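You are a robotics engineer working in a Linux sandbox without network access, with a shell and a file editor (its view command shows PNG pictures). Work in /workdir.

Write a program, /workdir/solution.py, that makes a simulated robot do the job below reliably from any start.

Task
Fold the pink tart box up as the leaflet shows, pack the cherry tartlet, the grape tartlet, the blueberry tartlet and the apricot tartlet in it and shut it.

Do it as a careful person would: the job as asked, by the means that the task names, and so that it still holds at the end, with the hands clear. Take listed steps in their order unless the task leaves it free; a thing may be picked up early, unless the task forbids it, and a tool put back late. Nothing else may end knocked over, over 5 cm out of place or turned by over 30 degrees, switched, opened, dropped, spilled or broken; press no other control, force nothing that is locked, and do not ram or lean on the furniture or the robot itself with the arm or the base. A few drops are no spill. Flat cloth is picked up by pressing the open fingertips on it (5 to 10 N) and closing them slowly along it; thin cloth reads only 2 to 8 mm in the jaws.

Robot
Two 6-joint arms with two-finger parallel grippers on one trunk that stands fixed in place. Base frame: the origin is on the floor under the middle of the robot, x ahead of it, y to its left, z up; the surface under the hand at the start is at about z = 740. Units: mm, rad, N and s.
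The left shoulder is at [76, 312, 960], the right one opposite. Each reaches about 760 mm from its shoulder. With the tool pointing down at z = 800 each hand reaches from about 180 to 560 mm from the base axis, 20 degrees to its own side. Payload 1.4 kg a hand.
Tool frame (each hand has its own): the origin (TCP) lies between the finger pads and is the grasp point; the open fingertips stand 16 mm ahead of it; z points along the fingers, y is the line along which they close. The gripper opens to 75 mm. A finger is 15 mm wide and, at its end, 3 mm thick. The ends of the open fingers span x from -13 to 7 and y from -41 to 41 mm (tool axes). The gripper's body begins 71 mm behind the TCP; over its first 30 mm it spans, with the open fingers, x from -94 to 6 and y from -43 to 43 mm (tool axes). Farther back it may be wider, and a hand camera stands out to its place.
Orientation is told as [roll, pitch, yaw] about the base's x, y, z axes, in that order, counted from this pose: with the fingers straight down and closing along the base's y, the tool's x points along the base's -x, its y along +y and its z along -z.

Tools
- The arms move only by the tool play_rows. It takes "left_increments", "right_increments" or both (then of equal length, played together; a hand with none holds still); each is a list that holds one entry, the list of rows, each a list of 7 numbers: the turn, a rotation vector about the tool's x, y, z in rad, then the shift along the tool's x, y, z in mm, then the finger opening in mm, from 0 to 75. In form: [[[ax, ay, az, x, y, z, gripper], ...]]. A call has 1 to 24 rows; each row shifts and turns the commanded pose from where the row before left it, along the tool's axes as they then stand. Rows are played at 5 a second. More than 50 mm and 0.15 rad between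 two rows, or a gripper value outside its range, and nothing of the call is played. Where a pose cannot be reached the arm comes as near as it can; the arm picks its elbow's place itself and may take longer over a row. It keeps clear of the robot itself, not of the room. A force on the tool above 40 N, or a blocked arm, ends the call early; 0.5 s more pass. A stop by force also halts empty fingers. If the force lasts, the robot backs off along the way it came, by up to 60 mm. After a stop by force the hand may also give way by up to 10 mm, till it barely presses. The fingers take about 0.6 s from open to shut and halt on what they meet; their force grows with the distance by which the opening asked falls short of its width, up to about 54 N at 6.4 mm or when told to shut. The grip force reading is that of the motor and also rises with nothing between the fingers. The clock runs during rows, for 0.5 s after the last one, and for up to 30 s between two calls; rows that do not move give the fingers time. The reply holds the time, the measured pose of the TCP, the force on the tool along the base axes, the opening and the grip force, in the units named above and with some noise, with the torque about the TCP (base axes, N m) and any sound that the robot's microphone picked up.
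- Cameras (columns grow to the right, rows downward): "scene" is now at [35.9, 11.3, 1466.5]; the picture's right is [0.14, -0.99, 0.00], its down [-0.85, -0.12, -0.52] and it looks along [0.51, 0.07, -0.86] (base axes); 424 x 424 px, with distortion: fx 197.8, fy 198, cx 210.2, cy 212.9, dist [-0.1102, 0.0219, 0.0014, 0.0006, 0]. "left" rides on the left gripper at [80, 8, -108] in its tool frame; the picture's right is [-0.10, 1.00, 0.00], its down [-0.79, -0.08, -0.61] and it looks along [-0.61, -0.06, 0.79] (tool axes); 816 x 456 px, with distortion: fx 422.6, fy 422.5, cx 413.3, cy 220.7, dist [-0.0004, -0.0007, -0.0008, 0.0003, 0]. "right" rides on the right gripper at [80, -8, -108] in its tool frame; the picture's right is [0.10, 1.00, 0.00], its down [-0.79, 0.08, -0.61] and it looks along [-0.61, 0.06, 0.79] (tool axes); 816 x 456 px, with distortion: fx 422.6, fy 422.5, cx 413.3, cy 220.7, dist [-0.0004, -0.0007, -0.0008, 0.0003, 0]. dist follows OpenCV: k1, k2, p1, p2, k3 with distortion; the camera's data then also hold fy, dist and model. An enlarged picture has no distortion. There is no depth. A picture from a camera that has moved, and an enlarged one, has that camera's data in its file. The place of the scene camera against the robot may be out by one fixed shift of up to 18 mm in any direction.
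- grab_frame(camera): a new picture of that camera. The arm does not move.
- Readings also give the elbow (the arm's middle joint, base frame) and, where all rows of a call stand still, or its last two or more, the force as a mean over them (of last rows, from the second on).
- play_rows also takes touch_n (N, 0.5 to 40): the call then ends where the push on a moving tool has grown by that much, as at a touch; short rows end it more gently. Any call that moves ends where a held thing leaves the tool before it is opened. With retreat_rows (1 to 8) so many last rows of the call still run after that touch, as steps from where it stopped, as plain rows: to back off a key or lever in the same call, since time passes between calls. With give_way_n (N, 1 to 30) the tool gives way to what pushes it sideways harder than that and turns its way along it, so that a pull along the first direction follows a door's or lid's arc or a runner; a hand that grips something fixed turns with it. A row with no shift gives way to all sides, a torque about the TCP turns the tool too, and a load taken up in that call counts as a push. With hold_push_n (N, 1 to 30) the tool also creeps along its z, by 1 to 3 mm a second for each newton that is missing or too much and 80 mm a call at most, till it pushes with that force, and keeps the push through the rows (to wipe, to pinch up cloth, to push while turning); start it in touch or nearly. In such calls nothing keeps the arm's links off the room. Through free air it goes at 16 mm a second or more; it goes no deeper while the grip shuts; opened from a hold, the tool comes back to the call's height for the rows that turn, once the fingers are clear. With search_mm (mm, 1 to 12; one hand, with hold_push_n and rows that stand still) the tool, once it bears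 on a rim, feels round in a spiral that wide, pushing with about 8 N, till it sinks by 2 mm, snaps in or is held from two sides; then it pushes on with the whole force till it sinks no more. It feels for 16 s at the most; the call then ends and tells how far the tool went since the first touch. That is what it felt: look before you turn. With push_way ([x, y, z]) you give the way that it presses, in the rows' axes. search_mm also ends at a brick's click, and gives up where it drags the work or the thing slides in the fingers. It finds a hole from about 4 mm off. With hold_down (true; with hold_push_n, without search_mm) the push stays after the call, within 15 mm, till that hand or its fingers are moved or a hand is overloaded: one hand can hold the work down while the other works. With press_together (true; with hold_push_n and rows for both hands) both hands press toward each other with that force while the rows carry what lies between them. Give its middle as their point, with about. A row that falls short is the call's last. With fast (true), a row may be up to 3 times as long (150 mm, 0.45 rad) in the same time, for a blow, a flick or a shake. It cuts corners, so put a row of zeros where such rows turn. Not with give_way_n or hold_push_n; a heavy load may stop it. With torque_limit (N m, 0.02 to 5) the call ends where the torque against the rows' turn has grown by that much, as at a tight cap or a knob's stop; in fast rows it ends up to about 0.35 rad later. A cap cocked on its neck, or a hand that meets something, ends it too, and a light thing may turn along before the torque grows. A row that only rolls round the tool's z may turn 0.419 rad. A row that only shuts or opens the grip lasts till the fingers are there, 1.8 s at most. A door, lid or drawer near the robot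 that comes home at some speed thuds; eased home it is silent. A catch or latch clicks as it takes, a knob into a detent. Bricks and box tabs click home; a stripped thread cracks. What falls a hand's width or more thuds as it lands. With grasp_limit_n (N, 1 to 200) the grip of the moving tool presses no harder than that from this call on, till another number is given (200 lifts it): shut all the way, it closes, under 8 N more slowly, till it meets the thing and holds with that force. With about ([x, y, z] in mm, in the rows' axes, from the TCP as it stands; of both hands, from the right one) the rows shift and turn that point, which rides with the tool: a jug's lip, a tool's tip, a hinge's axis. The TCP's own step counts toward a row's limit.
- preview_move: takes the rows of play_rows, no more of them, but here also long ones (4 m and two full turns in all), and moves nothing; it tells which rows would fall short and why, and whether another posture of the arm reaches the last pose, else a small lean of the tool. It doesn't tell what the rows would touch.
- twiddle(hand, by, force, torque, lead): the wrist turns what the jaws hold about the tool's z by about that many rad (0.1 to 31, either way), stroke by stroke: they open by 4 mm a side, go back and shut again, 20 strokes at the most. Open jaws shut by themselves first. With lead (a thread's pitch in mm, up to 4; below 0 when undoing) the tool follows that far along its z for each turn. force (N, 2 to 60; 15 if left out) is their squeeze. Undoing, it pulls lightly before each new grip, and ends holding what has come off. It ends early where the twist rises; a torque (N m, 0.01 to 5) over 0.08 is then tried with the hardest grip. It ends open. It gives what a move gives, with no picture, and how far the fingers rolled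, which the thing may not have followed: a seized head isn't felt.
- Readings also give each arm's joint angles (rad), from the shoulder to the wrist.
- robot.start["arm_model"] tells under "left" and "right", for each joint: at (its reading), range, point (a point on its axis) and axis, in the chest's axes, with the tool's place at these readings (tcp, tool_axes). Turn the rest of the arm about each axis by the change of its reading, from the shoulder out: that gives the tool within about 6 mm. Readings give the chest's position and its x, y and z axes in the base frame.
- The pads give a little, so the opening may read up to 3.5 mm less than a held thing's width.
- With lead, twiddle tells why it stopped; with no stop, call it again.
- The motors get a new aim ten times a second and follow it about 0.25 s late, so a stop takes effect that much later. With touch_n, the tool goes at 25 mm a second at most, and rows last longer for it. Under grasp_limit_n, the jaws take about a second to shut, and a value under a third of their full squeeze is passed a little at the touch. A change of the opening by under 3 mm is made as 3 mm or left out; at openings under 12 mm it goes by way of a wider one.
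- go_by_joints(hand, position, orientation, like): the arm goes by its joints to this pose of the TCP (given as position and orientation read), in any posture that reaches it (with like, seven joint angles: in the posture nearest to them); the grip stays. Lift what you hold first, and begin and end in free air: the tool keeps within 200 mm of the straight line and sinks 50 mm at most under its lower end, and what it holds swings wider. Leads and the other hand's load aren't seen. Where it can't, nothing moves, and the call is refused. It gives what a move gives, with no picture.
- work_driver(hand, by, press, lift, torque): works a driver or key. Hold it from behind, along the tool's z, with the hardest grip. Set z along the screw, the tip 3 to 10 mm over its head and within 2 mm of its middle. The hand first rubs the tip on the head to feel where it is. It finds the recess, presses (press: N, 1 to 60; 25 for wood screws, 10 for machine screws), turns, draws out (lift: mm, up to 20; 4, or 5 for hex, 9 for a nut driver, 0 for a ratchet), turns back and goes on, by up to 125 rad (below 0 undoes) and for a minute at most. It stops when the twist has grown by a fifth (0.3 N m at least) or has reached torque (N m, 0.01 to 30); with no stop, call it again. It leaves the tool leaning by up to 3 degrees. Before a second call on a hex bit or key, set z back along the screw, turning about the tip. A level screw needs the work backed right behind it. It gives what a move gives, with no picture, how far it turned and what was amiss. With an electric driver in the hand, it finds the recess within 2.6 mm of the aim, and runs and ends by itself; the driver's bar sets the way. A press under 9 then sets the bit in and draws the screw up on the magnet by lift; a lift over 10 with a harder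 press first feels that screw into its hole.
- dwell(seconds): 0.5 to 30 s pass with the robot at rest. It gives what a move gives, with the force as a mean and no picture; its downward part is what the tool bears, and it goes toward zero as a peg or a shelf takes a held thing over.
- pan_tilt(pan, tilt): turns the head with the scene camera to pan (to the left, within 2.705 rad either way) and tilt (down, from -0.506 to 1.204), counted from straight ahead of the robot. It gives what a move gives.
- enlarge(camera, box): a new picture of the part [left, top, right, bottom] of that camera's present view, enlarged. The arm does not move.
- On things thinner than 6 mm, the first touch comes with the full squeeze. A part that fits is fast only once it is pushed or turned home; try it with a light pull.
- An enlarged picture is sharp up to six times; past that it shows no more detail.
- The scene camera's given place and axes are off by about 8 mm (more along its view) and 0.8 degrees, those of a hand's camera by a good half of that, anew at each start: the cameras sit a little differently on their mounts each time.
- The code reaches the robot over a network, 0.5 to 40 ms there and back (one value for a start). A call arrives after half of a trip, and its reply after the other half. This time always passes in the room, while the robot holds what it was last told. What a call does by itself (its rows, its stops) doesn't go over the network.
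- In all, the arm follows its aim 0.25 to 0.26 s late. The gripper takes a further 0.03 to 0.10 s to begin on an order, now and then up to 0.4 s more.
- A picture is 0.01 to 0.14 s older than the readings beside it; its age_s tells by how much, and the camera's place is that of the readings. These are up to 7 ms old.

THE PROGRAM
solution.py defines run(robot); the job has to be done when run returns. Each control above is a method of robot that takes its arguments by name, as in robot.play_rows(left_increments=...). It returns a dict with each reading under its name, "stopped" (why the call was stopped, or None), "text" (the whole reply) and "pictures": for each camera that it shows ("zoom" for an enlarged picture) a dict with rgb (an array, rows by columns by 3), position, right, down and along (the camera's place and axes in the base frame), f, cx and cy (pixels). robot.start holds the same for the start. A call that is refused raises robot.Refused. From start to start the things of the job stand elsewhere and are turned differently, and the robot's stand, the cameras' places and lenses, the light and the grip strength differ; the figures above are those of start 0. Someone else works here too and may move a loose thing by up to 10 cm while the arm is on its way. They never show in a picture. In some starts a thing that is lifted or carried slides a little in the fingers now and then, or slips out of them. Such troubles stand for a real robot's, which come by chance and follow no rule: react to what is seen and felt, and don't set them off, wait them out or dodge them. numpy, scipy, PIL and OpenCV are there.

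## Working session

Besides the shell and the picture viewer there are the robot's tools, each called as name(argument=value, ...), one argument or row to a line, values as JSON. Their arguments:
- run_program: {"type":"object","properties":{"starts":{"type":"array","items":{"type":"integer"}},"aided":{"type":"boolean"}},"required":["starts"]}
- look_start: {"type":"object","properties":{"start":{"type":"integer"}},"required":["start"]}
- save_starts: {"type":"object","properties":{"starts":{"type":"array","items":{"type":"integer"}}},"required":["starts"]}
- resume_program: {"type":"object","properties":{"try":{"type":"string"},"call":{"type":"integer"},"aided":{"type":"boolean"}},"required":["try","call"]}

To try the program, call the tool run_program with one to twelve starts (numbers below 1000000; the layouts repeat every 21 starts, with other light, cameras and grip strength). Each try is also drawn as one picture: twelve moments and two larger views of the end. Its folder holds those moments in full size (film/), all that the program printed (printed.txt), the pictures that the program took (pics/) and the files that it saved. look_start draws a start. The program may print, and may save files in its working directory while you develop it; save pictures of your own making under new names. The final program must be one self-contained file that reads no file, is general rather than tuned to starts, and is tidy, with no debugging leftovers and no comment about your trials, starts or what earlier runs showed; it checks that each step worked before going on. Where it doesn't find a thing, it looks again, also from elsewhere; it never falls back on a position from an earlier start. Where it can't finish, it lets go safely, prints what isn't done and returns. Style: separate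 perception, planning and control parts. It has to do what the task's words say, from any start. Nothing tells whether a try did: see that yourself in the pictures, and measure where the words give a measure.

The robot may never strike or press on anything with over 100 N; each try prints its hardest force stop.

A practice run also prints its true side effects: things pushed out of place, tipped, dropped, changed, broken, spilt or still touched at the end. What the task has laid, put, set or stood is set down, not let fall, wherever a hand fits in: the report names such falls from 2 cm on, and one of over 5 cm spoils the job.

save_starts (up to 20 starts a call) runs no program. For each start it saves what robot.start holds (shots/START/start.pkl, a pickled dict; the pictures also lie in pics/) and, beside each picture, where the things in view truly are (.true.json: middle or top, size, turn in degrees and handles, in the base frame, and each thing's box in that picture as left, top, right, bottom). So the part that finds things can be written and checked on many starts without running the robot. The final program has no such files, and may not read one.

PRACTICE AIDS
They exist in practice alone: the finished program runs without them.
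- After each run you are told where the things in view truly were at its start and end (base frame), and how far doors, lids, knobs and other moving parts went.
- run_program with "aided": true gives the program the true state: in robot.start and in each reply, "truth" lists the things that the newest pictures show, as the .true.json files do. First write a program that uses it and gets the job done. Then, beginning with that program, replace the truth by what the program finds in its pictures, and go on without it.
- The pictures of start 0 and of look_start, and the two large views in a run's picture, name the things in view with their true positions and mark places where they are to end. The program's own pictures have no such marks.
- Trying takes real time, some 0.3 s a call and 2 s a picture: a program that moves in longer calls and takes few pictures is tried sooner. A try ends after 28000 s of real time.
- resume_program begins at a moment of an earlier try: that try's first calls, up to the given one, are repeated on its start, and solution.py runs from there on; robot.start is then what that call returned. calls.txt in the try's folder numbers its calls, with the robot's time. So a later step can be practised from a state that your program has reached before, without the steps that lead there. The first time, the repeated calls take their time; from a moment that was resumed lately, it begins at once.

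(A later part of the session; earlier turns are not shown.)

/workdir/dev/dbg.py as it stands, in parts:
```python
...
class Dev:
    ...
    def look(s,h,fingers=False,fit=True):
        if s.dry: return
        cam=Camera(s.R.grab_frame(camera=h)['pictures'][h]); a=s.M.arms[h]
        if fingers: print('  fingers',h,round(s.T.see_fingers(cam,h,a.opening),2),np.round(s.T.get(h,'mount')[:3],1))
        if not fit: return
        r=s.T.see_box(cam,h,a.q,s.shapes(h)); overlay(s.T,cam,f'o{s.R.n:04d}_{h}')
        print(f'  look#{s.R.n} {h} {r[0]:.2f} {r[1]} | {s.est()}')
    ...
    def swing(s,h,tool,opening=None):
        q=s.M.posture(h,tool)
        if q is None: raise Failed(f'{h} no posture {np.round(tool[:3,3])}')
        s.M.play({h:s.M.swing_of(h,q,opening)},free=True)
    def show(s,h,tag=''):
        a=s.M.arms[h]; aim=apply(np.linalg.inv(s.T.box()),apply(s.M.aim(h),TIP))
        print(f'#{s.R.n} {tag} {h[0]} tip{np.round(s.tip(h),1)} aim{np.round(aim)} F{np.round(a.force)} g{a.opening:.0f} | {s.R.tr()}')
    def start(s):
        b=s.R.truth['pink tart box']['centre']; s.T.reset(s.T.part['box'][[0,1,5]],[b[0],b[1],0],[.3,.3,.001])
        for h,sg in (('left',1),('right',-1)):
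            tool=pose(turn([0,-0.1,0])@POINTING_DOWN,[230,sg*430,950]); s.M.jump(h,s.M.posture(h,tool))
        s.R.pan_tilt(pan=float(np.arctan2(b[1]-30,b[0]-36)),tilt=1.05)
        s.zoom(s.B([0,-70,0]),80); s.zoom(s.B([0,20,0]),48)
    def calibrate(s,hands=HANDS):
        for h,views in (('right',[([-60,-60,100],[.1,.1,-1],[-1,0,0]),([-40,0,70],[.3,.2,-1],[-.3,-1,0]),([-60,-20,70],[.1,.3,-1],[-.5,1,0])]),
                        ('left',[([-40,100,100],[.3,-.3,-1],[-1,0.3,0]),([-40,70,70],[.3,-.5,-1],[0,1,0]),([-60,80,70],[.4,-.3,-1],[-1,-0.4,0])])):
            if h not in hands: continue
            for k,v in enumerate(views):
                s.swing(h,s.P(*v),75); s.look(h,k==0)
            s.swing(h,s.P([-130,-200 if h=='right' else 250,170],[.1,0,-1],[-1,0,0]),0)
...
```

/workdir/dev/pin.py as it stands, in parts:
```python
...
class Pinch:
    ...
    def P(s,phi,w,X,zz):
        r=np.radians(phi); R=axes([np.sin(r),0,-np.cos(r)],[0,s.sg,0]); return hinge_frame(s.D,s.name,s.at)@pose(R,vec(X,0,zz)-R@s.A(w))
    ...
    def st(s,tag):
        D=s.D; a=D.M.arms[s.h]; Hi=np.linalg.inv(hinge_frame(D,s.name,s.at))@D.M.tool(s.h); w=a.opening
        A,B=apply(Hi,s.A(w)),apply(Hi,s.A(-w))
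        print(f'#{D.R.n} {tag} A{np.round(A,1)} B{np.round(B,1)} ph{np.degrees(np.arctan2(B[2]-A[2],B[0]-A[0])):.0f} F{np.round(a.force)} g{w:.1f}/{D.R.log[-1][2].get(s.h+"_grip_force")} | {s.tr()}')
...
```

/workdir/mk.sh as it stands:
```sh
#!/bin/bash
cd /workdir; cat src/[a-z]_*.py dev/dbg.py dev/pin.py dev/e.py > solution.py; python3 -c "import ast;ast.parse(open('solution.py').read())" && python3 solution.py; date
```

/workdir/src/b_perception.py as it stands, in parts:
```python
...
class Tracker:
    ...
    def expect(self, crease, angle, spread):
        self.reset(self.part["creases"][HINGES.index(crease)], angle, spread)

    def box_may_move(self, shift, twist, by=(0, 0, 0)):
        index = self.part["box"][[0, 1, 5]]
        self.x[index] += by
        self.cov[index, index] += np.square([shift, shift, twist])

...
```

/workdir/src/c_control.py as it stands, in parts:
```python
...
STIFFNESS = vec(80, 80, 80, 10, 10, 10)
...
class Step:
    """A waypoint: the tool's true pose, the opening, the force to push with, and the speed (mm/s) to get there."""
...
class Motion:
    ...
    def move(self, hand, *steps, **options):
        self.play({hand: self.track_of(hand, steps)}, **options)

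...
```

run_program(
  starts=[3,10,7,14],
  aided=true,
)

```text
start 3: the program ran to its end; ended at 104 s after 63 calls; force stops 0; side effects: none; picture: runs/023_start3/film.png
truly, at the start (base frame, mm): pink tart box middle [410.0, -191.0, 742.0], turned 180.0 degrees; cherry tartlet middle [357.0, 312.0, 762.0], turned -152.0 degrees; pink tart box inside top [410.0, -193.0, 743.0], turned 180.0 degrees; grape tartlet middle [281.0, 271.0, 762.0], turned -129.0 degrees; blueberry tartlet middle [405.0, 224.0, 762.0], turned -106.0 degrees; apricot tartlet middle [329.0, 183.0, 762.0], turned -83.0 degrees; pink tart box right front ear middle [304.0, -79.0, 741.0], turned to 0.0 degrees (shut 90.0, open 0.0); pink tart box front wall middle [410.0, -80.0, 741.0], turned to 0.0 degrees (shut 90.0, open 0.0); pastry board middle [343.0, 248.0, 746.0], turned -152.0 degrees; pink tart box wall top middle [410.0, -52.0, 741.0], turned to -0.0 degrees (shut 90.0, open 0.0); pink tart box right side middle [304.0, -191.0, 742.0], turned to -0.0 degrees (shut 90.0, open 0.0); pink tart box inner wall middle [410.0, -25.0, 741.0], turned to -0.0 degrees (shut 90.0, open 0.0); pink tart box left front ear middle [516.0, -79.0, 741.0], turned to 0.0 degrees (shut 90.0, open 0.0); pink tart box right back ear middle [304.0, -302.0, 742.0], turned to -0.0 degrees (shut 90.0, open 0.0); pink tart box left side middle [516.0, -192.0, 742.0], turned to -0.0 degrees (shut 90.0, open 0.0); pink tart box back wall middle [410.0, -303.0, 742.0], turned to -0.0 degrees (shut 90.0, open 0.0)
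truly, at the end (base frame, mm): pink tart box middle [408.0, -194.0, 742.0], turned 179.0 degrees; cherry tartlet middle [357.0, 312.0, 762.0], turned -152.0 degrees; pink tart box inside top [408.0, -196.0, 743.0], turned 179.0 degrees; grape tartlet middle [281.0, 271.0, 762.0], turned -129.0 degrees; blueberry tartlet middle [405.0, 224.0, 762.0], turned -106.0 degrees; apricot tartlet middle [329.0, 183.0, 762.0], turned -83.0 degrees; pink tart box inner wall middle [410.0, -27.0, 742.0], turned to 0.5 degrees (shut 90.0, open 0.0); pink tart box wall top middle [410.0, -55.0, 742.0], turned to 1.3 degrees (shut 90.0, open 0.0); pink tart box front wall middle [409.0, -83.0, 742.0], turned to -0.0 degrees (shut 90.0, open 0.0); pink tart box left front ear middle [515.0, -83.0, 742.0], turned to 0.1 degrees (shut 90.0, open 0.0); pink tart box right front ear middle [303.0, -80.0, 742.0], turned to 0.0 degrees (shut 90.0, open 0.0); pink tart box left side middle [514.0, -195.0, 742.0], turned to 0.9 degrees (shut 90.0, open 0.0); pink tart box right side middle [302.0, -193.0, 742.0], turned to 0.1 degrees (shut 90.0, open 0.0); pastry board middle [343.0, 248.0, 746.0], turned -152.0 degrees; pink tart box back wall middle [407.0, -305.0, 741.0], turned to 0.0 degrees (shut 90.0, open 0.0); pink tart box left back ear middle [513.0, -306.0, 742.0], turned to 0.0 degrees (shut 90.0, open 0.0)
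truly, parts that move: pink tart box right front ear turns from 90 (shut) to 0 (open) degrees: 0 at the start, 0 to 0 on the way, 0 at the end; pink tart box front wall turns from 90 (shut) to 0 (open) degrees: 0 at the start, -0.1 to 0.1 on the way, -0 at the end; pink tart box wall top turns from 90 (shut) to 0 (open) degrees: -0 at the start, -0 to 1.4 on the way, 1.3 at the end; pink tart box right side turns from 90 (shut) to 0 (open) degrees: -0 at the start, -0 to 0.1 on the way, 0.1 at the end; pink tart box inner wall turns from 90 (shut) to 0 (open) degrees: -0 at the start, -0 to 0.5 on the way, 0.5 at the end; pink tart box left front ear turns from 90 (shut) to 0 (open) degrees: 0 at the start, 0 to 0.1 on the way, 0.1 at the end; pink tart box right back ear turns from 90 (shut) to 0 (open) degrees: -0 at the start, -0 to -0 on the way, 0 at the end; pink tart box left side turns from 90 (shut) to 0 (open) degrees: -0 at the start, -0 to 0.9 on the way, 0.9 at the end

start 10: the program ran to its end; ended at 33 s after 20 calls; force stops 0; side effects: tart box is still touched; picture: runs/023_start10/film.png
truly, at the start (base frame, mm): pink tart box middle [410.0, -191.0, 742.0], turned 180.0 degrees; cherry tartlet middle [483.0, 240.0, 762.0], turned -174.0 degrees; pink tart box inside top [410.0, -193.0, 743.0], turned 180.0 degrees; grape tartlet middle [397.0, 231.0, 762.0], turned -151.0 degrees; blueberry tartlet middle [493.0, 140.0, 762.0], turned -128.0 degrees; apricot tartlet middle [407.0, 131.0, 762.0], turned -105.0 degrees; pink tart box right front ear middle [304.0, -79.0, 741.0], turned to 0.0 degrees (shut 90.0, open 0.0); pink tart box right side middle [304.0, -191.0, 742.0], turned to -0.0 degrees (shut 90.0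, open 0.0); pink tart box front wall middle [410.0, -80.0, 741.0], turned to 0.0 degrees (shut 90.0, open 0.0); pink tart box wall top middle [410.0, -52.0, 741.0], turned to -0.0 degrees (shut 90.0, open 0.0); pink tart box inner wall middle [410.0, -25.0, 741.0], turned to -0.0 degrees (shut 90.0, open 0.0); pink tart box right back ear middle [304.0, -302.0, 742.0], turned to -0.0 degrees (shut 90.0, open 0.0); pink tart box back wall middle [410.0, -303.0, 742.0], turned to -0.0 degrees (shut 90.0, open 0.0); pink tart box left front ear middle [516.0, -79.0, 741.0], turned to 0.0 degrees (shut 90.0, open 0.0); pink tart box left side middle [516.0, -192.0, 742.0], turned to -0.0 degrees (shut 90.0, open 0.0); pink tart box left back ear middle [516.0, -302.0, 742.0], turned to -0.0 degrees (shut 90.0, open 0.0)
truly, at the end (base frame, mm): pink tart box middle [410.0, -191.0, 741.0], turned 180.0 degrees; cherry tartlet middle [483.0, 240.0, 762.0], turned -174.0 degrees; pink tart box inside top [410.0, -193.0, 743.0], turned 180.0 degrees; grape tartlet middle [397.0, 231.0, 762.0], turned -151.0 degrees; blueberry tartlet middle [493.0, 140.0, 762.0], turned -128.0 degrees; apricot tartlet middle [407.0, 131.0, 762.0], turned -105.0 degrees; pink tart box left side middle [516.0, -191.0, 742.0], turned to 0.0 degrees (shut 90.0, open 0.0); pink tart box left front ear middle [516.0, -79.0, 742.0], turned to 0.0 degrees (shut 90.0, open 0.0); pink tart box left back ear middle [516.0, -302.0, 742.0], turned to 0.0 degrees (shut 90.0, open 0.0); pink tart box front wall middle [410.0, -80.0, 742.0], turned to 0.0 degrees (shut 90.0, open 0.0); pink tart box back wall middle [410.0, -303.0, 742.0], turned to 0.0 degrees (shut 90.0, open 0.0); pink tart box wall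 top middle [410.0, -52.0, 742.0], turned to -0.0 degrees (shut 90.0, open 0.0); pink tart box inner wall middle [410.0, -25.0, 742.0], turned to -0.0 degrees (shut 90.0, open 0.0); pink tart box right side middle [304.0, -191.0, 742.0], turned to 0.0 degrees (shut 90.0, open 0.0); box leaflet middle [682.0, -285.0, 873.0], turned -87.0 degrees; pink tart box right front ear middle [304.0, -79.0, 742.0], turned to 0.0 degrees (shut 90.0, open 0.0)
truly, parts that move: pink tart box right front ear turns from 90 (shut) to 0 (open) degrees: 0 at the start, 0 to 0 on the way, 0 at the end; pink tart box right side turns from 90 (shut) to 0 (open) degrees: -0 at the start, -0 to -0 on the way, 0 at the end; pink tart box front wall turns from 90 (shut) to 0 (open) degrees: 0 at the start, 0 to 0 on the way, 0 at the end; pink tart box wall top turns from 90 (shut) to 0 (open) degrees: -0 at the start, -0 to -0 on the way, -0 at the end; pink tart box inner wall turns from 90 (shut) to 0 (open) degrees: -0 at the start, -0 to -0 on the way, -0 at the end; pink tart box right back ear turns from 90 (shut) to 0 (open) degrees: -0 at the start, -0 to -0 on the way, -0 at the end; pink tart box back wall turns from 90 (shut) to 0 (open) degrees: -0 at the start, -0 to -0 on the way, 0 at the end; pink tart box left front ear turns from 90 (shut) to 0 (open) degrees: 0 at the start, 0 to 0 on the way, 0 at the end

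start 7: the program ran to its end; ended at 86 s after 51 calls; force stops 0; side effects: none; picture: runs/023_start7/film.png
truly, at the start (base frame, mm): pink tart box middle [360.0, -191.0, 742.0], turned 180.0 degrees; cherry tartlet middle [369.0, 180.0, 762.0], turned 80.0 degrees; pink tart box inside top [360.0, -193.0, 743.0], turned 180.0 degrees; grape tartlet middle [383.0, 265.0, 762.0], turned 103.0 degrees; blueberry tartlet middle [270.0, 197.0, 762.0], turned 126.0 degrees; apricot tartlet middle [285.0, 282.0, 762.0], turned 149.0 degrees; pink tart box front wall middle [360.0, -80.0, 741.0], turned to 0.0 degrees (shut 90.0, open 0.0); pink tart box wall top middle [360.0, -52.0, 741.0], turned to -0.0 degrees (shut 90.0, open 0.0); pink tart box inner wall middle [360.0, -25.0, 741.0], turned to -0.0 degrees (shut 90.0, open 0.0); pink tart box right front ear middle [254.0, -79.0, 741.0], turned to 0.0 degrees (shut 90.0, open 0.0); pastry board middle [327.0, 231.0, 746.0], turned 80.0 degrees; pink tart box right side middle [254.0, -191.0, 742.0], turned to -0.0 degrees (shut 90.0, open 0.0); pink tart box left front ear middle [466.0, -79.0, 741.0], turned to 0.0 degrees (shut 90.0, open 0.0); pink tart box left side middle [466.0, -191.0, 742.0], turned to -0.0 degrees (shut 90.0, open 0.0); pink tart box back wall middle [360.0, -303.0, 742.0], turned to -0.0 degrees (shut 90.0, open 0.0); pink tart box right back ear middle [254.0, -302.0, 742.0], turned to -0.0 degrees (shut 90.0, open 0.0)
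truly, at the end (base frame, mm): pink tart box middle [356.0, -189.0, 742.0], turned -180.0 degrees; cherry tartlet middle [369.0, 180.0, 762.0], turned 80.0 degrees; pink tart box inside top [356.0, -190.0, 743.0], turned -180.0 degrees; grape tartlet middle [383.0, 265.0, 762.0], turned 103.0 degrees; blueberry tartlet middle [270.0, 197.0, 762.0], turned 126.0 degrees; apricot tartlet middle [285.0, 282.0, 762.0], turned 149.0 degrees; pink tart box right side middle [250.0, -189.0, 742.0], turned to 0.0 degrees (shut 90.0, open 0.0); pink tart box right front ear middle [250.0, -76.0, 742.0], turned to 0.0 degrees (shut 90.0, open 0.0); pink tart box right back ear middle [251.0, -299.0, 742.0], turned to 0.0 degrees (shut 90.0, open 0.0); pink tart box front wall middle [356.0, -77.0, 742.0], turned to -0.0 degrees (shut 90.0, open 0.0); pink tart box back wall middle [357.0, -300.0, 742.0], turned to -0.0 degrees (shut 90.0, open 0.0); pink tart box wall top middle [356.0, -49.0, 741.0], turned to 0.0 degrees (shut 90.0, open 0.0); pink tart box inner wall middle [356.0, -22.0, 741.0], turned to 0.0 degrees (shut 90.0, open 0.0); pink tart box left side middle [463.0, -188.0, 742.0], turned to 0.0 degrees (shut 90.0, open 0.0); pink tart box right lid wing middle [261.0, -409.0, 742.0], turned to 0.5 degrees (shut 90.0, open 0.0); pink tart box left front ear middle [462.0, -76.0, 742.0], turned to 0.0 degrees (shut 90.0, open 0.0)
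truly, parts that move: pink tart box front wall turns from 90 (shut) to 0 (open) degrees: 0 at the start, 0 to 0 on the way, -0 at the end; pink tart box wall top turns from 90 (shut) to 0 (open) degrees: -0 at the start, -0 to -0 on the way, 0 at the end; pink tart box inner wall turns from 90 (shut) to 0 (open) degrees: -0 at the start, -0 to -0 on the way, 0 at the end; pink tart box right front ear turns from 90 (shut) to 0 (open) degrees: 0 at the start, 0 to 0 on the way, 0 at the end; pink tart box right side turns from 90 (shut) to 0 (open) degrees: -0 at the start, -0 to -0 on the way, 0 at the end; pink tart box left front ear turns from 90 (shut) to 0 (open) degrees: 0 at the start, 0 to 0 on the way, 0 at the end; pink tart box left side turns from 90 (shut) to 0 (open) degrees: -0 at the start, -0 to -0 on the way, 0 at the end; pink tart box back wall turns from 90 (shut) to 0 (open) degrees: -0 at the start, -0.1 to -0 on the way, -0 at the end

start 14: the program ran to its end; ended at 32 s after 20 calls; force stops 0; side effects: tart box is still touched; picture: runs/023_start14/film.png
truly, at the start (base frame, mm): pink tart box middle [410.0, -241.0, 742.0], turned 180.0 degrees; cherry tartlet middle [373.0, 181.0, 762.0], turned 164.0 degrees; pink tart box inside top [410.0, -243.0, 743.0], turned 180.0 degrees; grape tartlet middle [290.0, 205.0, 762.0], turned -173.0 degrees; blueberry tartlet middle [345.0, 85.0, 762.0], turned -150.0 degrees; apricot tartlet middle [262.0, 109.0, 762.0], turned -127.0 degrees; pastry board middle [317.0, 145.0, 746.0], turned 164.0 degrees; pink tart box right side middle [304.0, -241.0, 742.0], turned to -0.0 degrees (shut 90.0, open 0.0); pink tart box right front ear middle [304.0, -129.0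, 741.0], turned to 0.0 degrees (shut 90.0, open 0.0); pink tart box front wall middle [410.0, -130.0, 741.0], turned to 0.0 degrees (shut 90.0, open 0.0); pink tart box wall top middle [410.0, -102.0, 741.0], turned to -0.0 degrees (shut 90.0, open 0.0); pink tart box inner wall middle [410.0, -75.0, 741.0], turned to -0.0 degrees (shut 90.0, open 0.0); pink tart box right back ear middle [304.0, -352.0, 742.0], turned to -0.0 degrees (shut 90.0, open 0.0); pink tart box back wall middle [410.0, -353.0, 742.0], turned to -0.0 degrees (shut 90.0, open 0.0); pink tart box left side middle [516.0, -242.0, 742.0], turned to -0.0 degrees (shut 90.0, open 0.0); pink tart box left front ear middle [516.0, -129.0, 741.0], turned to 0.0 degrees (shut 90.0, open 0.0)
truly, at the end (base frame, mm): pink tart box middle [410.0, -241.0, 741.0], turned 180.0 degrees; cherry tartlet middle [373.0, 181.0, 762.0], turned 164.0 degrees; pink tart box inside top [410.0, -243.0, 743.0], turned 180.0 degrees; grape tartlet middle [290.0, 205.0, 762.0], turned -173.0 degrees; blueberry tartlet middle [345.0, 85.0, 762.0], turned -150.0 degrees; apricot tartlet middle [262.0, 109.0, 762.0], turned -127.0 degrees; pink tart box left side middle [516.0, -241.0, 742.0], turned to 0.0 degrees (shut 90.0, open 0.0); pink tart box left front ear middle [516.0, -129.0, 742.0], turned to 0.0 degrees (shut 90.0, open 0.0); pink tart box left back ear middle [516.0, -352.0, 742.0], turned to 0.0 degrees (shut 90.0, open 0.0); pink tart box front wall middle [410.0, -130.0, 742.0], turned to 0.0 degrees (shut 90.0, open 0.0); pink tart box back wall middle [410.0, -353.0, 742.0], turned to 0.0 degrees (shut 90.0, open 0.0); pink tart box wall top middle [410.0, -102.0, 742.0], turned to -0.0 degrees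 (shut 90.0, open 0.0); pink tart box inner wall middle [410.0, -75.0, 742.0], turned to -0.0 degrees (shut 90.0, open 0.0); pink tart box right side middle [304.0, -241.0, 742.0], turned to 0.0 degrees (shut 90.0, open 0.0); pink tart box right front ear middle [304.0, -129.0, 742.0], turned to 0.0 degrees (shut 90.0, open 0.0); box leaflet middle [699.0, -326.0, 873.0], turned -89.0 degrees
truly, parts that move: pink tart box right side turns from 90 (shut) to 0 (open) degrees: -0 at the start, -0 to -0 on the way, 0 at the end; pink tart box right front ear turns from 90 (shut) to 0 (open) degrees: 0 at the start, 0 to 0 on the way, 0 at the end; pink tart box front wall turns from 90 (shut) to 0 (open) degrees: 0 at the start, 0 to 0 on the way, 0 at the end; pink tart box wall top turns from 90 (shut) to 0 (open) degrees: -0 at the start, -0 to -0 on the way, -0 at the end; pink tart box inner wall turns from 90 (shut) to 0 (open) degrees: -0 at the start, -0 to -0 on the way, -0 at the end; pink tart box right back ear turns from 90 (shut) to 0 (open) degrees: -0 at the start, -0 to -0 on the way, -0 at the end; pink tart box back wall turns from 90 (shut) to 0 (open) degrees: -0 at the start, -0 to -0 on the way, 0 at the end; pink tart box left side turns from 90 (shut) to 0 (open) degrees: -0 at the start, -0 to -0 on the way, 0 at the end
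```

```bash
cd /workdir && for s in 3 10 7 14; do echo "--- $s"; grep -v look runs/023_start$s/out.txt | tail -n +4 | cut -c1-130 | sed -e 's/ \+/ /g'; done
```

```text
--- 3
== far side -1 [0.28 0.72]
#18 N26 t-4.5 s0 r1.0 A[-18.4 2.6 0.7] B[55.4 1.5 -3.4] ph-3 F[-8. -1. 29.] g73.9/0.0 | (410,-191) y0 th=-0.0
#19 shut A[-12.2 2.5 0.5] B[52.3 1.6 -2.7] ph-3 F[-8. -0. 25.] g64.6/0.1 | (411,-191) y0 th=0.0
#20 up A[-17.6 1.1 -0.8] B[27.5 1. 28.8] ph33 F[ 2. 2. 23.] g54.0/0.0 | (413,-191) y0 th=0.9
 -> (408,-193) y0 th=0.9
== flap -1 [-1. 0.78]
#26 N26 t-4.5 s0 r1.0 A[-25.8 1. 2.3] B[48.8 1. -0.1] ph-2 F[-2. 2. 28.] g74.6/0.1 | (408,-193) y0 th=0.0
#27 shut A[-21.2 1.4 3.4] B[44.8 1.3 0.9] ph-2 F[-2. 5. 25.] g66.0/4.8 | (408,-197) y0 th=0.0
#28 up A[-17.5 0. 3.3] B[27.8 -0.9 27.9] ph29 F[ 3. -2. 22.] g51.6/0.0 | (408,-192) y0 th=0.6
 -> (408,-189) y0 th=0.6
== far wing 1 [0.71 0.35]
#34 N26 t-4.5 s0 r1.0 A[-32.4 -3.1 3.7] B[41.2 -3.6 -2.3] ph-5 F[-5. 1. 30.] g73.9/0.2 | (408,-189) y0 th=0.1
#35 shut A[-22.3 -1.3 2.5] B[41.4 -1.3 -1.6] ph-4 F[-8. 1. 25.] g63.8/0.1 | (408,-189) y0 th=0.1
#36 up A[-26.8 -1.3 0.6] B[20.1 -0.7 25.4] ph28 F[ 2. -0. 24.] g53.0/0.0 | (407,-189) y-1 th=0.1
 -> (406,-189) y-1 th=0.1
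== near wing 1 [0.28 0.26]
#43 N26 t-4.5 s0 r1.0 A[-19.8 -0.1 -0.5] B[54.4 0.9 -3. ] ph-2 F[ 4. 0. 30.] g74.2/0.0 | (406,-189) y-1 th=0.1
#44 shut A[-14.9 -1.2 0.6] B[50.5 -0.2 -0.8] ph-1 F[ 5. -1. 23.] g65.5/3.0 | (406,-189) y-1 th=0.1
#45 up A[-17.4 -0.6 2.9] B[29.7 -0.4 30.3] ph30 F[-1. 1. 27.] g54.5/0.0 | (406,-189) y-1 th=1.2
 -> (406,-189) y-1 th=1.2
== near side 1 [0.29 0.17]
#51 N26 t-4.5 s0 r1.0 A[-11.8 0.7 -0.3] B[62.4 0.3 -2.6] ph-2 F[ 6. -0. 29.] g74.2/0.1 | (406,-189) y-1 th=0.0
#52 shut A[-9.6 0. 1.1] B[55.9 -0.4 -0.9] ph-2 F[ 5. 2. 26.] g65.5/0.4 | (406,-189) y-1 th=0.0
#53 up A[-12.1 -1.1 2.5] B[29.2 -0.8 32.2] ph36 F[-2. 0. 26.] g50.9/0.0 | (406,-188) y-1 th=0.0
 -> (409,-189) y-1 th=0.1
== inner 1 [ 0.67 -1. ]
#59 N26 t-4.5 s0 r1.0 A[-22.2 -1.4 1. ] B[52.1 -2.3 -2.6] ph-3 F[-3. -8. 29.] g74.4/0.1 | (409,-189) y-1 th=-0.0 rim=-0.0 fr=0.
#60 shut A[-15.3 -1.9 0.9] B[50.2 -2.6 -1.9] ph-3 F[-4. -5. 24.] g65.5/0.5 | (409,-187) y-1 th=-0.0 rim=0.2 fr=-0.0
#61 up A[-12. -2.5 1.6] B[30.5 -1.4 29.6] ph33 F[-1. 1. 22.] g50.9/0.0 | (410,-190) y-1 th=0.5 rim=1.4 fr=-0.1
 -> (408,-194) y-1 th=0.5 rim=1.3 fr=-0.0
--- 10
== far side -1 [0.3 0.6]
#18 N26 t-4.5 s3 r1.0 A[-26. 1.9 3.7] B[47.6 1. -1.6] ph-4 F[-6. 0. 29.] g73.8/0.2 | (410,-191) y0 th=-0.0
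#19 shut A[-17.1 1.5 2.5] B[46.7 0.6 -1.8] ph-4 F[-6. 0. 25.] g63.9/0.0 | (410,-191) y0 th=-0.0
FAILED a move was cut short (stopped in row 8 (right hand): the arm was blocked (hand on something outside); the commanded pose is
--- 7
== far side -1 [0.28 0.74]
#18 N18 t-4.5 s2 r1.0 A[-23.8 1.5 5.5] B[49.8 0.6 0.2] ph-4 F[-4. -1. 22.] g73.8/0.0 | (360,-191) y0 th=-0.0
#19 shut A[-14.9 1.4 3.9] B[49. 0.7 0.5] ph-3 F[-5. 0. 17.] g64.0/0.1 | (360,-191) y0 th=-0.0
#20 up A[-17.2 -1.8 2.9] B[26.4 -1.9 32.2] ph34 F[ 2. 0. 17.] g52.5/0.0 | (361,-191) y0 th=0.0
 -> (358,-192) y0 th=0.0
== flap -1 [-1. 0.83]
#26 N18 t-4.5 s2 r1.0 A[-30.5 -0.5 4.6] B[43.9 -0.9 1.7] ph-2 F[ 1. 4. 22.] g74.5/0.0 | (358,-192) y0 th=0.0
#27 shut A[-22.9 -0.1 5.1] B[42.1 -0.3 2.1] ph-3 F[-4. 4. 17.] g65.1/0.6 | (358,-192) y0 th=0.0
#28 up A[-18.9 0.3 5.4] B[26.6 -0. 30.8] ph29 F[ 2. -3. 16.] g52.1/0.0 | (358,-190) y0 th=0.0
 -> (358,-189) y0 th=0.0
== far wing 1 [0.77 0.31]
#34 N18 t-4.5 s2 r1.0 A[-32.7 1.9 7.4] B[41.2 1.5 0.9] ph-5 F[-5. 3. 23.] g74.2/0.1 | (358,-189) y0 th=0.1
#35 shut A[-23.4 1.6 5.8] B[40.5 1.5 1.3] ph-4 F[-7. 3. 18.] g64.0/0.3 | (358,-189) y0 th=0.1
#36 up A[-23.5 1.3 4.4] B[22.9 1.6 30.3] ph29 F[ 2. -0. 17.] g53.2/0.1 | (356,-190) y0 th=0.1
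 -> (355,-189) y-1 th=0.1
== near wing -1 [0.21 0.33]
#42 N18 t-4.5 s2 r1.0 A[-24.1 -1.7 4.9] B[50.3 -1.4 0.9] ph-3 F[ 4. 0. 28.] g74.5/0.1 | (355,-189) y-1 th=0.2
#43 shut A[-19. 0.4 4.4] B[46. 0.7 1.8] ph-2 F[ 2. -1. 22.] g65.1/4.2 | (355,-189) y-1 th=0.2
#44 up A[-16.8 1.9 4.6] B[28.8 1.8 31.3] ph30 F[-5. 0. 20.] g52.8/0.1 | (355,-189) y0 th=0.5
 -> (356,-189) y0 th=0.5
== near side 1 [0.36 0.17]
FAILED a move was cut short (right hand out of reach, approached as far as the arm can: row 6 (row 6: the arm would meet the robot
--- 14
== far side -1 [0.4 0.62]
#18 N26 t-6 s2 r0.5 A[-22.1 3.2 6. ] B[51.4 1.9 -1.2] ph-6 F[-8. -1. 30.] g73.9/0.0 | (410,-241) y0 th=-0.0
#19 shut A[-13. 3.8 3.7] B[50.1 2.6 -1. ] ph-4 F[-8. -2. 26.] g63.3/0.1 | (410,-241) y0 th=-0.0
FAILED a move was cut short (stopped in row 8 (right hand): the arm was blocked (hand on something outside); the commanded pose is
```

```bash
cd /workdir && for r in 014_start7 015_start7 016_start7 017_start7 018_start7; do echo "=========== $r"; sed -n '/^def exp/,$p' runs/$r/solution.py | cut -c1-210 | head -24; (cat runs/$r/out.txt 2>/dev/null || cat runs/$r/printed.txt) | grep -v -E "look|zoom|fingers" | cut -c1-140 | head -22; done
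```

```text
=========== 014_start7
def exp(D):
    M=D.M; D.start(); D.calibrate()
    h='right'; Y=30; X=70
    for up in ([0,0,1],[0,0,-1],[1,0,0],[-1,0,0]):
        t=watch(D,'left',[185,200,60],[130,30,5],up); q=M.posture('left',t); print(up,np.round(t[:3,3]),np.round(t[:3,2],2),q)
    t=watch(D,'left',[185,200,75],[130,30,5],[0,0,-1])
    def P(phi,w,zz,X=X):
        r=np.radians(phi); return PT(D,[X,Y,zz],[np.sin(r),0,-np.cos(r)],[0,-1,0],[3,w/2,15])
    A=lambda w: vec(3,w/2,15)
    D.swing(h,P(-3,66,50),66); D.look(h)
    t=D.P([165,130,25],[0,-1,-.25],[0,0,1]); t0=t.copy(); t0[2,3]+=120
    D.swing('left',t0,75); M.move('left',Step(t)); D.look('left')
    M.move(h,Step(P(-3,66,12),speed=50),free=True); D.look(h); M.settle(h,P(-3,66,10)); sh(D,h,A(66))
    N=22
    M.move(h,Step(P(-3.5,66,3),speed=20),Step(P(-3.5,66,3),push=[0,0,-N],point=A(50),rows=3)); sh(D,h,A(66)); sh(D,h,A(-66))
    close(D,'left',D.B([130,Y,3]))
    M.move(h,Step(P(-3.5,60,3),0,push=[0,0,-N],point=A(50),rows=8),grasp_limit_n=12); w=M.arms[h].opening; sh(D,h,A(w)); sh(D,h,A(-w))
    close(D,'left',D.B([130,Y,3]))
    for k,phi in enumerate((5,12,14,16,18,20,22,24,26,28,30,35,40,45)):
        M.move(h,Step(P(phi,56,3+3*np.sin(np.radians(phi)),X=75),push=[0,0,-N],point=A(57),speed=50),grasp_limit_n=12+0.1*(k%2)); w=M.arms[h].opening; sh(D,h,A(w),phi); print('     B',np.round(apply(np.linalg.i
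        close(D,'left',apply(M.tool(h),A(-w)))
        if w<45: break
    M.move(h,Step(P(phi,56,5,X=74),push=[0,0,-3],point=A(57),rows=2),Step(P(phi,56,12,X=72),75,point=A(57),rows=4)); sh(D,h,A(75))
    M.move(h,Step(P(phi,75,70,X=40),75,speed=50)); sh(D,h,A(75))
[0, 0, 1] [ 503. -109.  766.] [-0.29 -0.89  0.35] None
[0, 0, -1] [ 511. -108.  758.] [-0.17 -0.55 -0.82] None
[1, 0, 0] [ 511. -111.  765.] [ 0.35 -0.89 -0.28] [ 0.65  1.21  1.67 -0.93  1.03 -1.75]
[-1, 0, 0] [ 503. -106.  759.] [-0.82 -0.55 -0.18] None
=========== 015_start7
def exp(D):
    M=D.M; D.start(); D.calibrate()
    h='right'; Y=30; X=70
    for up in ([0,0,1],[0,0,-1],[1,0,0],[-1,0,0]):
        t=watch(D,'left',[185,200,60],[130,30,5],up); q=M.posture('left',t); print(up,np.round(t[:3,3]),np.round(t[:3,2],2),q)
    t=watch(D,'left',[185,200,75],[130,30,5],[0,0,-1])
    def P(phi,w,zz,X=X):
        r=np.radians(phi); return PT(D,[X,Y,zz],[np.sin(r),0,-np.cos(r)],[0,-1,0],[3,w/2,15])
    A=lambda w: vec(3,w/2,15)
    D.swing(h,P(-3,66,50),66); D.look(h)
    t=watch(D,'left',[200,220,85],[160,30,30],[1,0,0]); t0=t.copy(); t0[2,3]+=80; print(t)
    D.swing('left',t0,0); M.move('left',Step(t)); D.look('left')
    M.move(h,Step(P(-3,66,12),speed=50),free=True); D.look(h); M.settle(h,P(-3,66,10)); sh(D,h,A(66))
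    N=22
    M.move(h,Step(P(-3.5,66,3),speed=20),Step(P(-3.5,66,3),push=[0,0,-N],point=A(50),rows=3)); sh(D,h,A(66)); sh(D,h,A(-66))
    close(D,'left',D.B([130,Y,3]))
    M.move(h,Step(P(-3.5,60,3),0,push=[0,0,-N],point=A(50),rows=8),grasp_limit_n=12); w=M.arms[h].opening; sh(D,h,A(w)); sh(D,h,A(-w))
    close(D,'left',D.B([130,Y,3]))
    for k,phi in enumerate((5,12,14,16,18,20,22,24,26,28,30,35,40,45)):
        M.move(h,Step(P(phi,56,3+3*np.sin(np.radians(phi)),X=75),push=[0,0,-N],point=A(57),speed=50),grasp_limit_n=12+0.1*(k%2)); w=M.arms[h].opening; sh(D,h,A(w),phi); print('     B',np.round(apply(np.linalg.i
        close(D,'left',apply(M.tool(h),A(-w)))
        if w<45: break
    M.move(h,Step(P(phi,56,5,X=74),push=[0,0,-3],point=A(57),rows=2),Step(P(phi,56,12,X=72),75,point=A(57),rows=4)); sh(D,h,A(75))
    M.move(h,Step(P(phi,75,70,X=40),75,speed=50)); sh(D,h,A(75))
[0, 0, 1] [ 503. -109.  766.] [-0.29 -0.89  0.35] None
[0, 0, -1] [ 511. -108.  758.] [-0.17 -0.55 -0.82] None
[1, 0, 0] [ 511. -111.  765.] [ 0.35 -0.89 -0.28] [ 0.65  1.21  1.67 -0.94  1.04 -1.75]
[-1, 0, 0] [ 503. -106.  759.] [-0.82 -0.55 -0.18] None
[[  0.89   0.09   0.44 538.88]
 [  0.45  -0.23  -0.86 -94.64]
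 [  0.03   0.97  -0.24 792.82]
 [  0.     0.     0.     1.  ]]
=========== 016_start7
def exp(D):
    M=D.M; D.start(); D.calibrate()
    h='right'; Y=-30; X=70
    for up in ([0,0,1],[0,0,-1],[1,0,0],[-1,0,0]):
        t=watch(D,'left',[185,200,60],[130,30,5],up); q=M.posture('left',t); print(up,np.round(t[:3,3]),np.round(t[:3,2],2),q)
    t=watch(D,'left',[185,200,75],[130,30,5],[0,0,-1])
    def P(phi,w,zz,X=X):
        r=np.radians(phi); return PT(D,[X,Y,zz],[np.sin(r),0,-np.cos(r)],[0,-1,0],[3,w/2,15])
    A=lambda w: vec(3,w/2,15)
    D.swing(h,P(-3,66,50),66); D.look(h)
    t=watch(D,'left',[200,265,90],[160,70,35],[1,0,0]); t0=t.copy(); t0[2,3]+=80; print(t)
    D.swing('left',t0,0); M.move('left',Step(t)); D.look('left')
    M.move(h,Step(P(-3,66,12),speed=50),free=True); D.look(h); M.settle(h,P(-3,66,10)); sh(D,h,A(66))
    N=22
    M.move(h,Step(P(-3.5,66,3),speed=20),Step(P(-3.5,66,3),push=[0,0,-N],point=A(50),rows=3)); sh(D,h,A(66)); sh(D,h,A(-66))
    close(D,'left',D.B([130,Y,3]))
    M.move(h,Step(P(-3.5,60,3),0,push=[0,0,-N],point=A(50),rows=8),grasp_limit_n=12); w=M.arms[h].opening; sh(D,h,A(w)); sh(D,h,A(-w))
    close(D,'left',D.B([130,Y,3]))
    for k,phi in enumerate((5,12,14,16,18,20,22,24,26,28,30,35,40,45)):
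        M.move(h,Step(P(phi,56,3+3*np.sin(np.radians(phi)),X=75),push=[0,0,-N],point=A(57),speed=50),grasp_limit_n=12+0.1*(k%2)); w=M.arms[h].opening; sh(D,h,A(w),phi); print('     B',np.round(apply(np.linalg.i
        close(D,'left',apply(M.tool(h),A(-w)))
        if w<45: break
    M.move(h,Step(P(phi,56,5,X=74),push=[0,0,-3],point=A(57),rows=2),Step(P(phi,56,12,X=72),75,point=A(57),rows=4)); sh(D,h,A(75))
    M.move(h,Step(P(phi,75,70,X=40),75,speed=50)); sh(D,h,A(75))
[0, 0, 1] [ 503. -109.  766.] [-0.29 -0.89  0.35] None
[0, 0, -1] [ 511. -108.  758.] [-0.17 -0.55 -0.82] None
[1, 0, 0] [ 511. -111.  765.] [ 0.35 -0.89 -0.28] [ 0.65  1.21  1.66 -0.93  1.03 -1.75]
[-1, 0, 0] [ 503. -106.  759.] [-0.82 -0.55 -0.18] None
[[  0.89   0.09   0.44 539.46]
 [  0.45  -0.22  -0.86 -49.97]
 [  0.03   0.97  -0.24 798.64]
 [  0.     0.     0.     1.  ]]
#33  r tip[ 70.3 -29.9   9.2] F[-0.2 -0.4 -2.5] g66.1/0.1 | box(360,-191,742) y0 t0 
#34  r tip[ 75.9 -26.7   3.1] F[-5.7 -0.1 24.4] g65.5/0.2 | box(360,-191,741) y0 t0 
#34  r tip[141.8 -26.1   0. ] F[-5.7 -0.1 24.4] g65.5/0.2 | box(360,-191,741) y0 t0 
#37  r tip[ 79.1 -27.2   3.5] F[ 3.3 -0.3 20.2] g53.5/7.6 | box(363,-191,741) y0 t0 FS=0.7 
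#37  r tip[132.6 -26.8   1.4] F[ 3.3 -0.3 20.2] g53.5/7.6 | box(363,-191,741) y0 t0 FS=0.7 
#39 5 r tip[ 80.  -26.3   4.1] F[ 2.5 -0.2 18.4] g50.4/7.4 | box(362,-191,741) y0 t0 FS=8.7 
     B [130.1 -25.8   9.1] [-0.07, 0.67, 0.16]
#41 12 r tip[ 83.5 -27.1   4. ] F[ 1.4  0.2 19.5] g36.0/0.0 | box(361,-191,741) y0 t0 
     B [118.7 -27.3  11.6] [-0.09, 0.11, 0.06]
#43  r tip[ 57.3 -31.    7. ] F[ 3.7  0.7 -2.8] g74.5/0.1 | box(357,-192,741) y0 t0 
#44  r tip[ 41.8 -29.8  70.3] F[ 4.2  0.9 -1.1] g74.5/0.1 | box(357,-192,741) y0 t0 
#45  r tip[ 39.  -30.2  70.7] F[ 3.9  0.2 -1. ] g74.5/0.1 | box(357,-192,741) y0 t0 
=========== 017_start7
def exp(D):
    M=D.M; D.start(); D.calibrate(['right'])
    first=D.R.truth['cherry tartlet']['centre'][0]<365
    modes=[('fixed',22),('slide',12)]
    for k,(name,at,width) in enumerate((('far side',0,49),('near side',0,49),('far wing',-230,41),('near wing',-230,41),('flap',0,41.5))):
        pinch(D,'right',name,at,width,*modes[(k+first)%2],36)
== far side fixed 22 -1 [0.29 0.75]
#20 down A[-7.3  3.   2.9] B[58.1  2.8 -0. ] F[-6. -1. 24.] g65.5/0.1 | box(360,-191,741) y0 t0 
#21 shut A[-2.5  3.5  3. ] B[51.7  3.2  0.2] F[-4.  0. 24.] g54.2/15.5 | box(364,-191,741) y0 t0 
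#22 up A[-4.5  0.6  3.2] B[24.8  0.6 22.9] F[ 4. -1. 14.] g35.3/0.0 | box(362,-191,741) y0 t0 FS=11.9 
#23 off A[-5.7  3.9 84.9] B[ 64.3   3.8 111.4] F[-4. -1.  1.] g74.9/0.1 | box(355,-193,742) y0 t0 FS=11.9 
       box(355,-193,742) y0 t0 FS=11.9 
== near side slide 12 1 [0.39 0.18]
#31 down A[-19.7   1.2   5.4] B[54.7  1.8  1.2] F[ 2. -2. 20.] g74.5/0.0 | box(355,-193,742) y0 t0 FS=11.9 
#32 near A[-13.6   1.2   4.2] B[54.5  1.8  1.2] F[ 1. -2. 19.] g68.2/0.1 | box(355,-193,742) y0 t0 FS=11.9 
#33 up A[-13.   -0.7   5.1] B[28.9 -0.8 32.4] F[-0. -1. 15.] g50.0/0.0 | box(354,-193,741) y1 t0 NS=0.7 FS=11.9 
#34 off A[-17.2  -1.5  82. ] B[ 54.2  -1.  104.7] F[4. 2. 2.] g74.9/0.1 | box(354,-193,742) y1 t0 NS=0.7 FS=11.9 
       box(354,-193,742) y1 t0 NS=0.7 FS=11.9 
== far wing fixed 22 1 [0.76 0.3 ]
#43 down A[-10.   -0.7   3.1] B[47.3  0.  -0.1] F[-4.  1. 21.] g57.4/0.1 | box(354,-193,742) y1 t0 FS=11.9 
#44 shut A[-3.8 -1.2  2.7] B[43.8 -0.5 -0.1] F[-3.  1. 22.] g47.6/11.9 | box(356,-193,742) y1 t0 FS=11.9 
#45 up A[-2.7 -0.5  3.3] B[17.  -0.2 16.5] F[ 6.  2. 13.] g23.8/0.1 | box(355,-193,742) y0 t0 NS=0.7 FS=11.9 FW=12.8 
#46 off A[-16.2  -2.6  81.4] B[ 54.8  -2.9 105.3] F[-5.  2.  0.] g74.9/0.0 | box(349,-190,742) y-2 t0 FS=11.9 FW=12.5 
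       box(349,-190,742) y-2 t0 FS=11.9 FW=12.5 
== near wing slide 12 -1 [0.18 0.37]
#54 down A[-17.6   0.9   5.2] B[49.1  0.   1.8] F[ 1.  0. 17.] g66.8/0.2 | box(349,-190,742) y-2 t0 NS=0.7 FS=11.9 FW=12.5 
#55 near A[-12.4  -0.    4.3] B[48.7 -0.6  1.8] F[ 0. -0. 19.] g61.2/2.2 | box(349,-190,742) y-3 t0 NS=0.7 FS=11.9 FW=12.5 
#56 up A[-5.3  1.2  5.3] B[28.6  1.2 28.8] F[-2.  1. 13.] g41.3/0.0 | box(349,-191,742) y-2 t0 NS=0.7 FS=11.9 FW=12.5 
=========== 018_start7
def exp(D):
    M=D.M; D.start(); D.calibrate()
    name='far side'; now=lambda: D.R.truth['pink tart box left side']['now']
    pinch(D,'right',name,-30,49,'fixed',22,36)
    L=([.1,-.9,-1],[-1,.1,0])
    D.swing('left',D.P([-30,70,60],*L),0); D.look('left')
    M.move('left',Step(D.P([-30,70,12],*L),speed=60),Step(D.P([-30,70,3],*L),speed=25),Step(D.P([-30,70,3],*L),push=[0,0,-15],rows=3)); D.show('left')
    tip=vec(3,2.4,15); h='right'
    def P(r,th,tilt=-8,down=0):
        t=np.radians(th); k=np.radians(tilt); return PT(D,[81.5+r*np.cos(t),-55,1.5+r*np.sin(t)-down],[np.sin(k),0,-np.cos(k)],[0,-1,0],tip)
    M.move(h,Step(P(70,45),0))
    for top in (45,70,90,110,130,150,170):
        th=now(); print('from',th)
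        M.move(h,Step(P(75,max(th,30)),0),Step(P(62,th-8 if th>12 else 3),speed=60))
        steps=[]
        for a in np.arange(th,top+.1,(top-th)/np.ceil((top-th)/10)):
            r=np.radians(a); f=(3 if a<45 else 1)*vec(-np.cos(r),0,-np.sin(r))*(a<70)+1*vec(-np.sin(r),0,np.cos(r))
            steps.append(Step(P(48 if a<60 else 42,a-(0 if a<60 else 4),down=7 if a<60 else 0),push=f,speed=40))
        M.move(h,*steps); sh(D,h,tip,top)
        M.call('dwell',seconds=1); sh(D,h,tip,top)
        back=[Step(P(44,a),speed=60) for a in np.arange(top-15,max(top-100,20),-15)]
        M.move(h,*back,Step(P(75,max(top-100,30)),speed=60)); sh(D,h,tip,'off')
        M.call('dwell',seconds=5); sh(D,h,tip,'off')
    D.look('left',fit=False)
== far side fixed 22 -1 [0.37 0.72]
#27 down A[-5.8  3.3  3.3] B[60.3  3.2  0.4] F[-4. -0. 22.] g66.1/0.3 | box(360,-191,741) y0 t0 
#28 shut A[-0.8  3.6  3.2] B[51.6  3.3  0.4] F[-4. -0. 24.] g52.5/10.7 | box(364,-191,741) y0 t0 
#29 up A[-4.6  0.6  2.9] B[25.   0.6 22.2] F[ 2. -1. 16.] g35.3/0.1 | box(362,-191,741) y0 t0 FS=5.8 
#30 off A[-1.1  4.1 85.3] B[ 68.7   4.  112.4] F[-4. -0.  1.] g74.9/0.1 | box(362,-191,742) y0 t0 FS=5.8 
       box(362,-191,742) y0 t0 FS=5.8 
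#34  l tip[-29.7  71.3   2.6] aim[-30.  70.   3.] F[-2.  2. 18.] g0 | box(362,-192,741) y0 t0 FS=5.8 
from 5.8
#37 45 r tip[115.8 -56.6  24.2] F[ 6.1  0.3 -1. ] g0.0/44.3 | box(359,-194,741) y-2 t0 FS=6.3 
#38 45 r tip[109.3 -53.9  25.7] F[ 6.1  0.7 -2.9] g0.0/44.1 | box(359,-194,741) y-2 t0 FS=6.3 
#39 off r tip[151.7 -51.1  41.9] F[-7.1 -1.5  0.4] g0.0/44.7 | box(359,-194,741) y-2 t0 FS=6.3 
#40 off r tip[149.5 -52.   42.2] F[-6.5 -0.4  0.8] g0.0/44.2 | box(359,-194,741) y-2 t0 FS=6.3 
from 6.3
#42 70 r tip[ 91.  -55.4  33.4] F[ 6.3 -0.1 -2.6] g0.0/44.6 | box(357,-195,741) y-3 t0 FS=6.1 
#43 70 r tip[ 89.2 -55.6  34.1] F[ 6.3  0.2 -2. ] g0.0/44.7 | box(357,-195,741) y-3 t0 FS=6.1 
#44 off r tip[151.2 -51.6  41.4] F[-8.5 -0.6  0.4] g0.0/44.2 | box(357,-195,741) y-3 t0 FS=6.1 
#45 off r tip[147.7 -53.1  41.4] F[-7.7 -1.6  0.3] g0.0/44.8 | box(357,-196,741) y-3 t0 FS=6.1 
from 6.1
#47 90 r tip[ 75.7 -56.2  40. ] F[ 6.1 -0.5 -0.7] g0.0/44.8 | box(354,-197,741) y-4 t0 FS=6.7 
#48 90 r tip[ 77.1 -55.4  39.3] F[ 5.8  0.4 -1.1] g0.0/44.5 | box(354,-197,741) y-4 t0 FS=6.7 
#49 off r tip[151.8 -53.   41.5] F[-8.1 -1.1  0.4] g0.0/44.7 | box(354,-197,741) y-4 t0 FS=6.7 
#50 off r tip[148.7 -54.5  41.2] F[-8.7 -1.1  1.8] g0.0/44.3 | box(354,-197,741) y-4 t0 FS=6.7 
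```

```bash
cd /workdir && cat > dev/e.py <<'EOF'
def exp(D):
    M=D.M; h='right'
    D.R.grab_frame(camera='scene')
    D.T.expect('far side',np.radians(71),0.05)
    D.start(); D.calibrate()
    p=Pinch(D,h,'far side',-30,48.8)
    def go(x,z,tag,phi=0,**k):
        M.move(h,Step(p.P(phi,75,x-75*np.cos(np.radians(phi)),z-75*np.sin(np.radians(phi))),75,speed=30)); 
        a=M.arms[h]; p.st(f'{tag} strain{np.round(a.strain*STIFFNESS,2)}')
    D.swing(h,p.P(0,75,-40,90),75); D.look(h)
    go(40,35,'in')
    for x in (30,24,18,12,6): go(x,35,'free')
    go(40,35,'back'); go(40,90,'up'); D.T.box_may_move(10,.05); D.look(h)
    L=([.1,-.9,-1],[-1,.1,0])
    D.swing('left',D.P([-30,60,60],*L),40); D.look('left')
    M.move('left',Step(D.P([-30,60,12],*L),speed=60),Step(D.P([-30,60,3],*L),speed=25),Step(D.P([-30,60,3],*L),push=[0,0,-18],rows=3)); D.show('left')
    go(45,35,'in')
    for x in (36,28,20,12,4,-4,-12,-20): go(x,32,'held')
    for x,z in ((-26,27),(-30,22),(-33,17),(-35,13)): go(x,z,'down')
    for x,z in ((-33,17),(-26,27),(-10,32),(20,32),(40,35)): go(x,z,'back')
EOF
./mk.sh
```

```text
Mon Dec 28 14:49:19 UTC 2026
```

resume_program(
  try="020_start7",
  call=58,
  aided=true,
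)

```text
start 7: the program ran to its end; ended at 163 s after 54 calls; force stops 0; side effects: tart box is still touched; picture: runs/024_start7/film.png
truly, at the start (base frame, mm): pink tart box middle [360.0, -191.0, 742.0], turned 180.0 degrees; cherry tartlet middle [369.0, 180.0, 762.0], turned 80.0 degrees; pink tart box inside top [360.0, -193.0, 743.0], turned 180.0 degrees; grape tartlet middle [383.0, 265.0, 762.0], turned 103.0 degrees; blueberry tartlet middle [270.0, 197.0, 762.0], turned 126.0 degrees; apricot tartlet middle [285.0, 282.0, 762.0], turned 149.0 degrees; pink tart box front wall middle [360.0, -80.0, 741.0], turned to 0.0 degrees (shut 90.0, open 0.0); pink tart box wall top middle [360.0, -52.0, 741.0], turned to -0.0 degrees (shut 90.0, open 0.0); pink tart box inner wall middle [360.0, -25.0, 741.0], turned to -0.0 degrees (shut 90.0, open 0.0); pink tart box right front ear middle [254.0, -79.0, 741.0], turned to 0.0 degrees (shut 90.0, open 0.0); pastry board middle [327.0, 231.0, 746.0], turned 80.0 degrees; pink tart box right side middle [254.0, -191.0, 742.0], turned to -0.0 degrees (shut 90.0, open 0.0); pink tart box left front ear middle [466.0, -79.0, 741.0], turned to 0.0 degrees (shut 90.0, open 0.0); pink tart box left side middle [466.0, -191.0, 742.0], turned to -0.0 degrees (shut 90.0, open 0.0); pink tart box back wall middle [360.0, -303.0, 742.0], turned to -0.0 degrees (shut 90.0, open 0.0); pink tart box right back ear middle [254.0, -302.0, 742.0], turned to -0.0 degrees (shut 90.0, open 0.0)
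truly, at the end (base frame, mm): pink tart box middle [390.0, -194.0, 741.0], turned -178.0 degrees; cherry tartlet middle [369.0, 180.0, 762.0], turned 80.0 degrees; pink tart box inside top [390.0, -196.0, 743.0], turned -178.0 degrees; blueberry tartlet middle [270.0, 197.0, 762.0], turned 126.0 degrees; apricot tartlet middle [285.0, 282.0, 762.0], turned 149.0 degrees; pink tart box left side middle [479.0, -192.0, 765.0], turned to 71.3 degrees (shut 90.0, open 0.0); pink tart box front wall middle [386.0, -83.0, 742.0], turned to 0.0 degrees (shut 90.0, open 0.0); pink tart box wall top middle [386.0, -55.0, 742.0], turned to 0.0 degrees (shut 90.0, open 0.0); pink tart box left back ear middle [483.0, -302.0, 765.0], turned to -0.7 degrees (shut 90.0, open 0.0); pink tart box right front ear middle [280.0, -85.0, 742.0], turned to 0.5 degrees (shut 90.0, open 0.0); pink tart box inner wall middle [385.0, -28.0, 742.0], turned to -0.0 degrees (shut 90.0, open 0.0); pink tart box right side middle [284.0, -197.0, 742.0], turned to 1.2 degrees (shut 90.0, open 0.0); pink tart box left front ear middle [476.0, -79.0, 765.0], turned to -0.7 degrees (shut 90.0, open 0.0); pink tart box back wall middle [393.0, -306.0, 741.0], turned to -0.0 degrees (shut 90.0, open 0.0); box leaflet middle [636.0, -296.0, 873.0], turned -93.0 degrees; pink tart box right back ear middle [287.0, -308.0, 742.0], turned to 0.1 degrees (shut 90.0, open 0.0)
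truly, parts that move: pink tart box front wall turns from 90 (shut) to 0 (open) degrees: 0 at the start, 0 to 0 on the way, 0 at the end; pink tart box wall top turns from 90 (shut) to 0 (open) degrees: -0 at the start, -0 to -0 on the way, 0 at the end; pink tart box inner wall turns from 90 (shut) to 0 (open) degrees: -0 at the start, -0 to -0 on the way, -0 at the end; pink tart box right front ear turns from 90 (shut) to 0 (open) degrees: 0 at the start, 0 to 0.6 on the way, 0.5 at the end; pink tart box right side turns from 90 (shut) to 0 (open) degrees: -0 at the start, -0 to 1.3 on the way, 1.2 at the end; pink tart box left front ear turns from 90 (shut) to 0 (open) degrees: 0 at the start, -0.7 to 0 on the way, -0.7 at the end; pink tart box left side turns from 90 (shut) to 0 (open) degrees: -0 at the start, -0 to 102.7 on the way, 71.3 at the end; pink tart box back wall turns from 90 (shut) to 0 (open) degrees: -0 at the start, -0 to -0 on the way, -0 at the end
```

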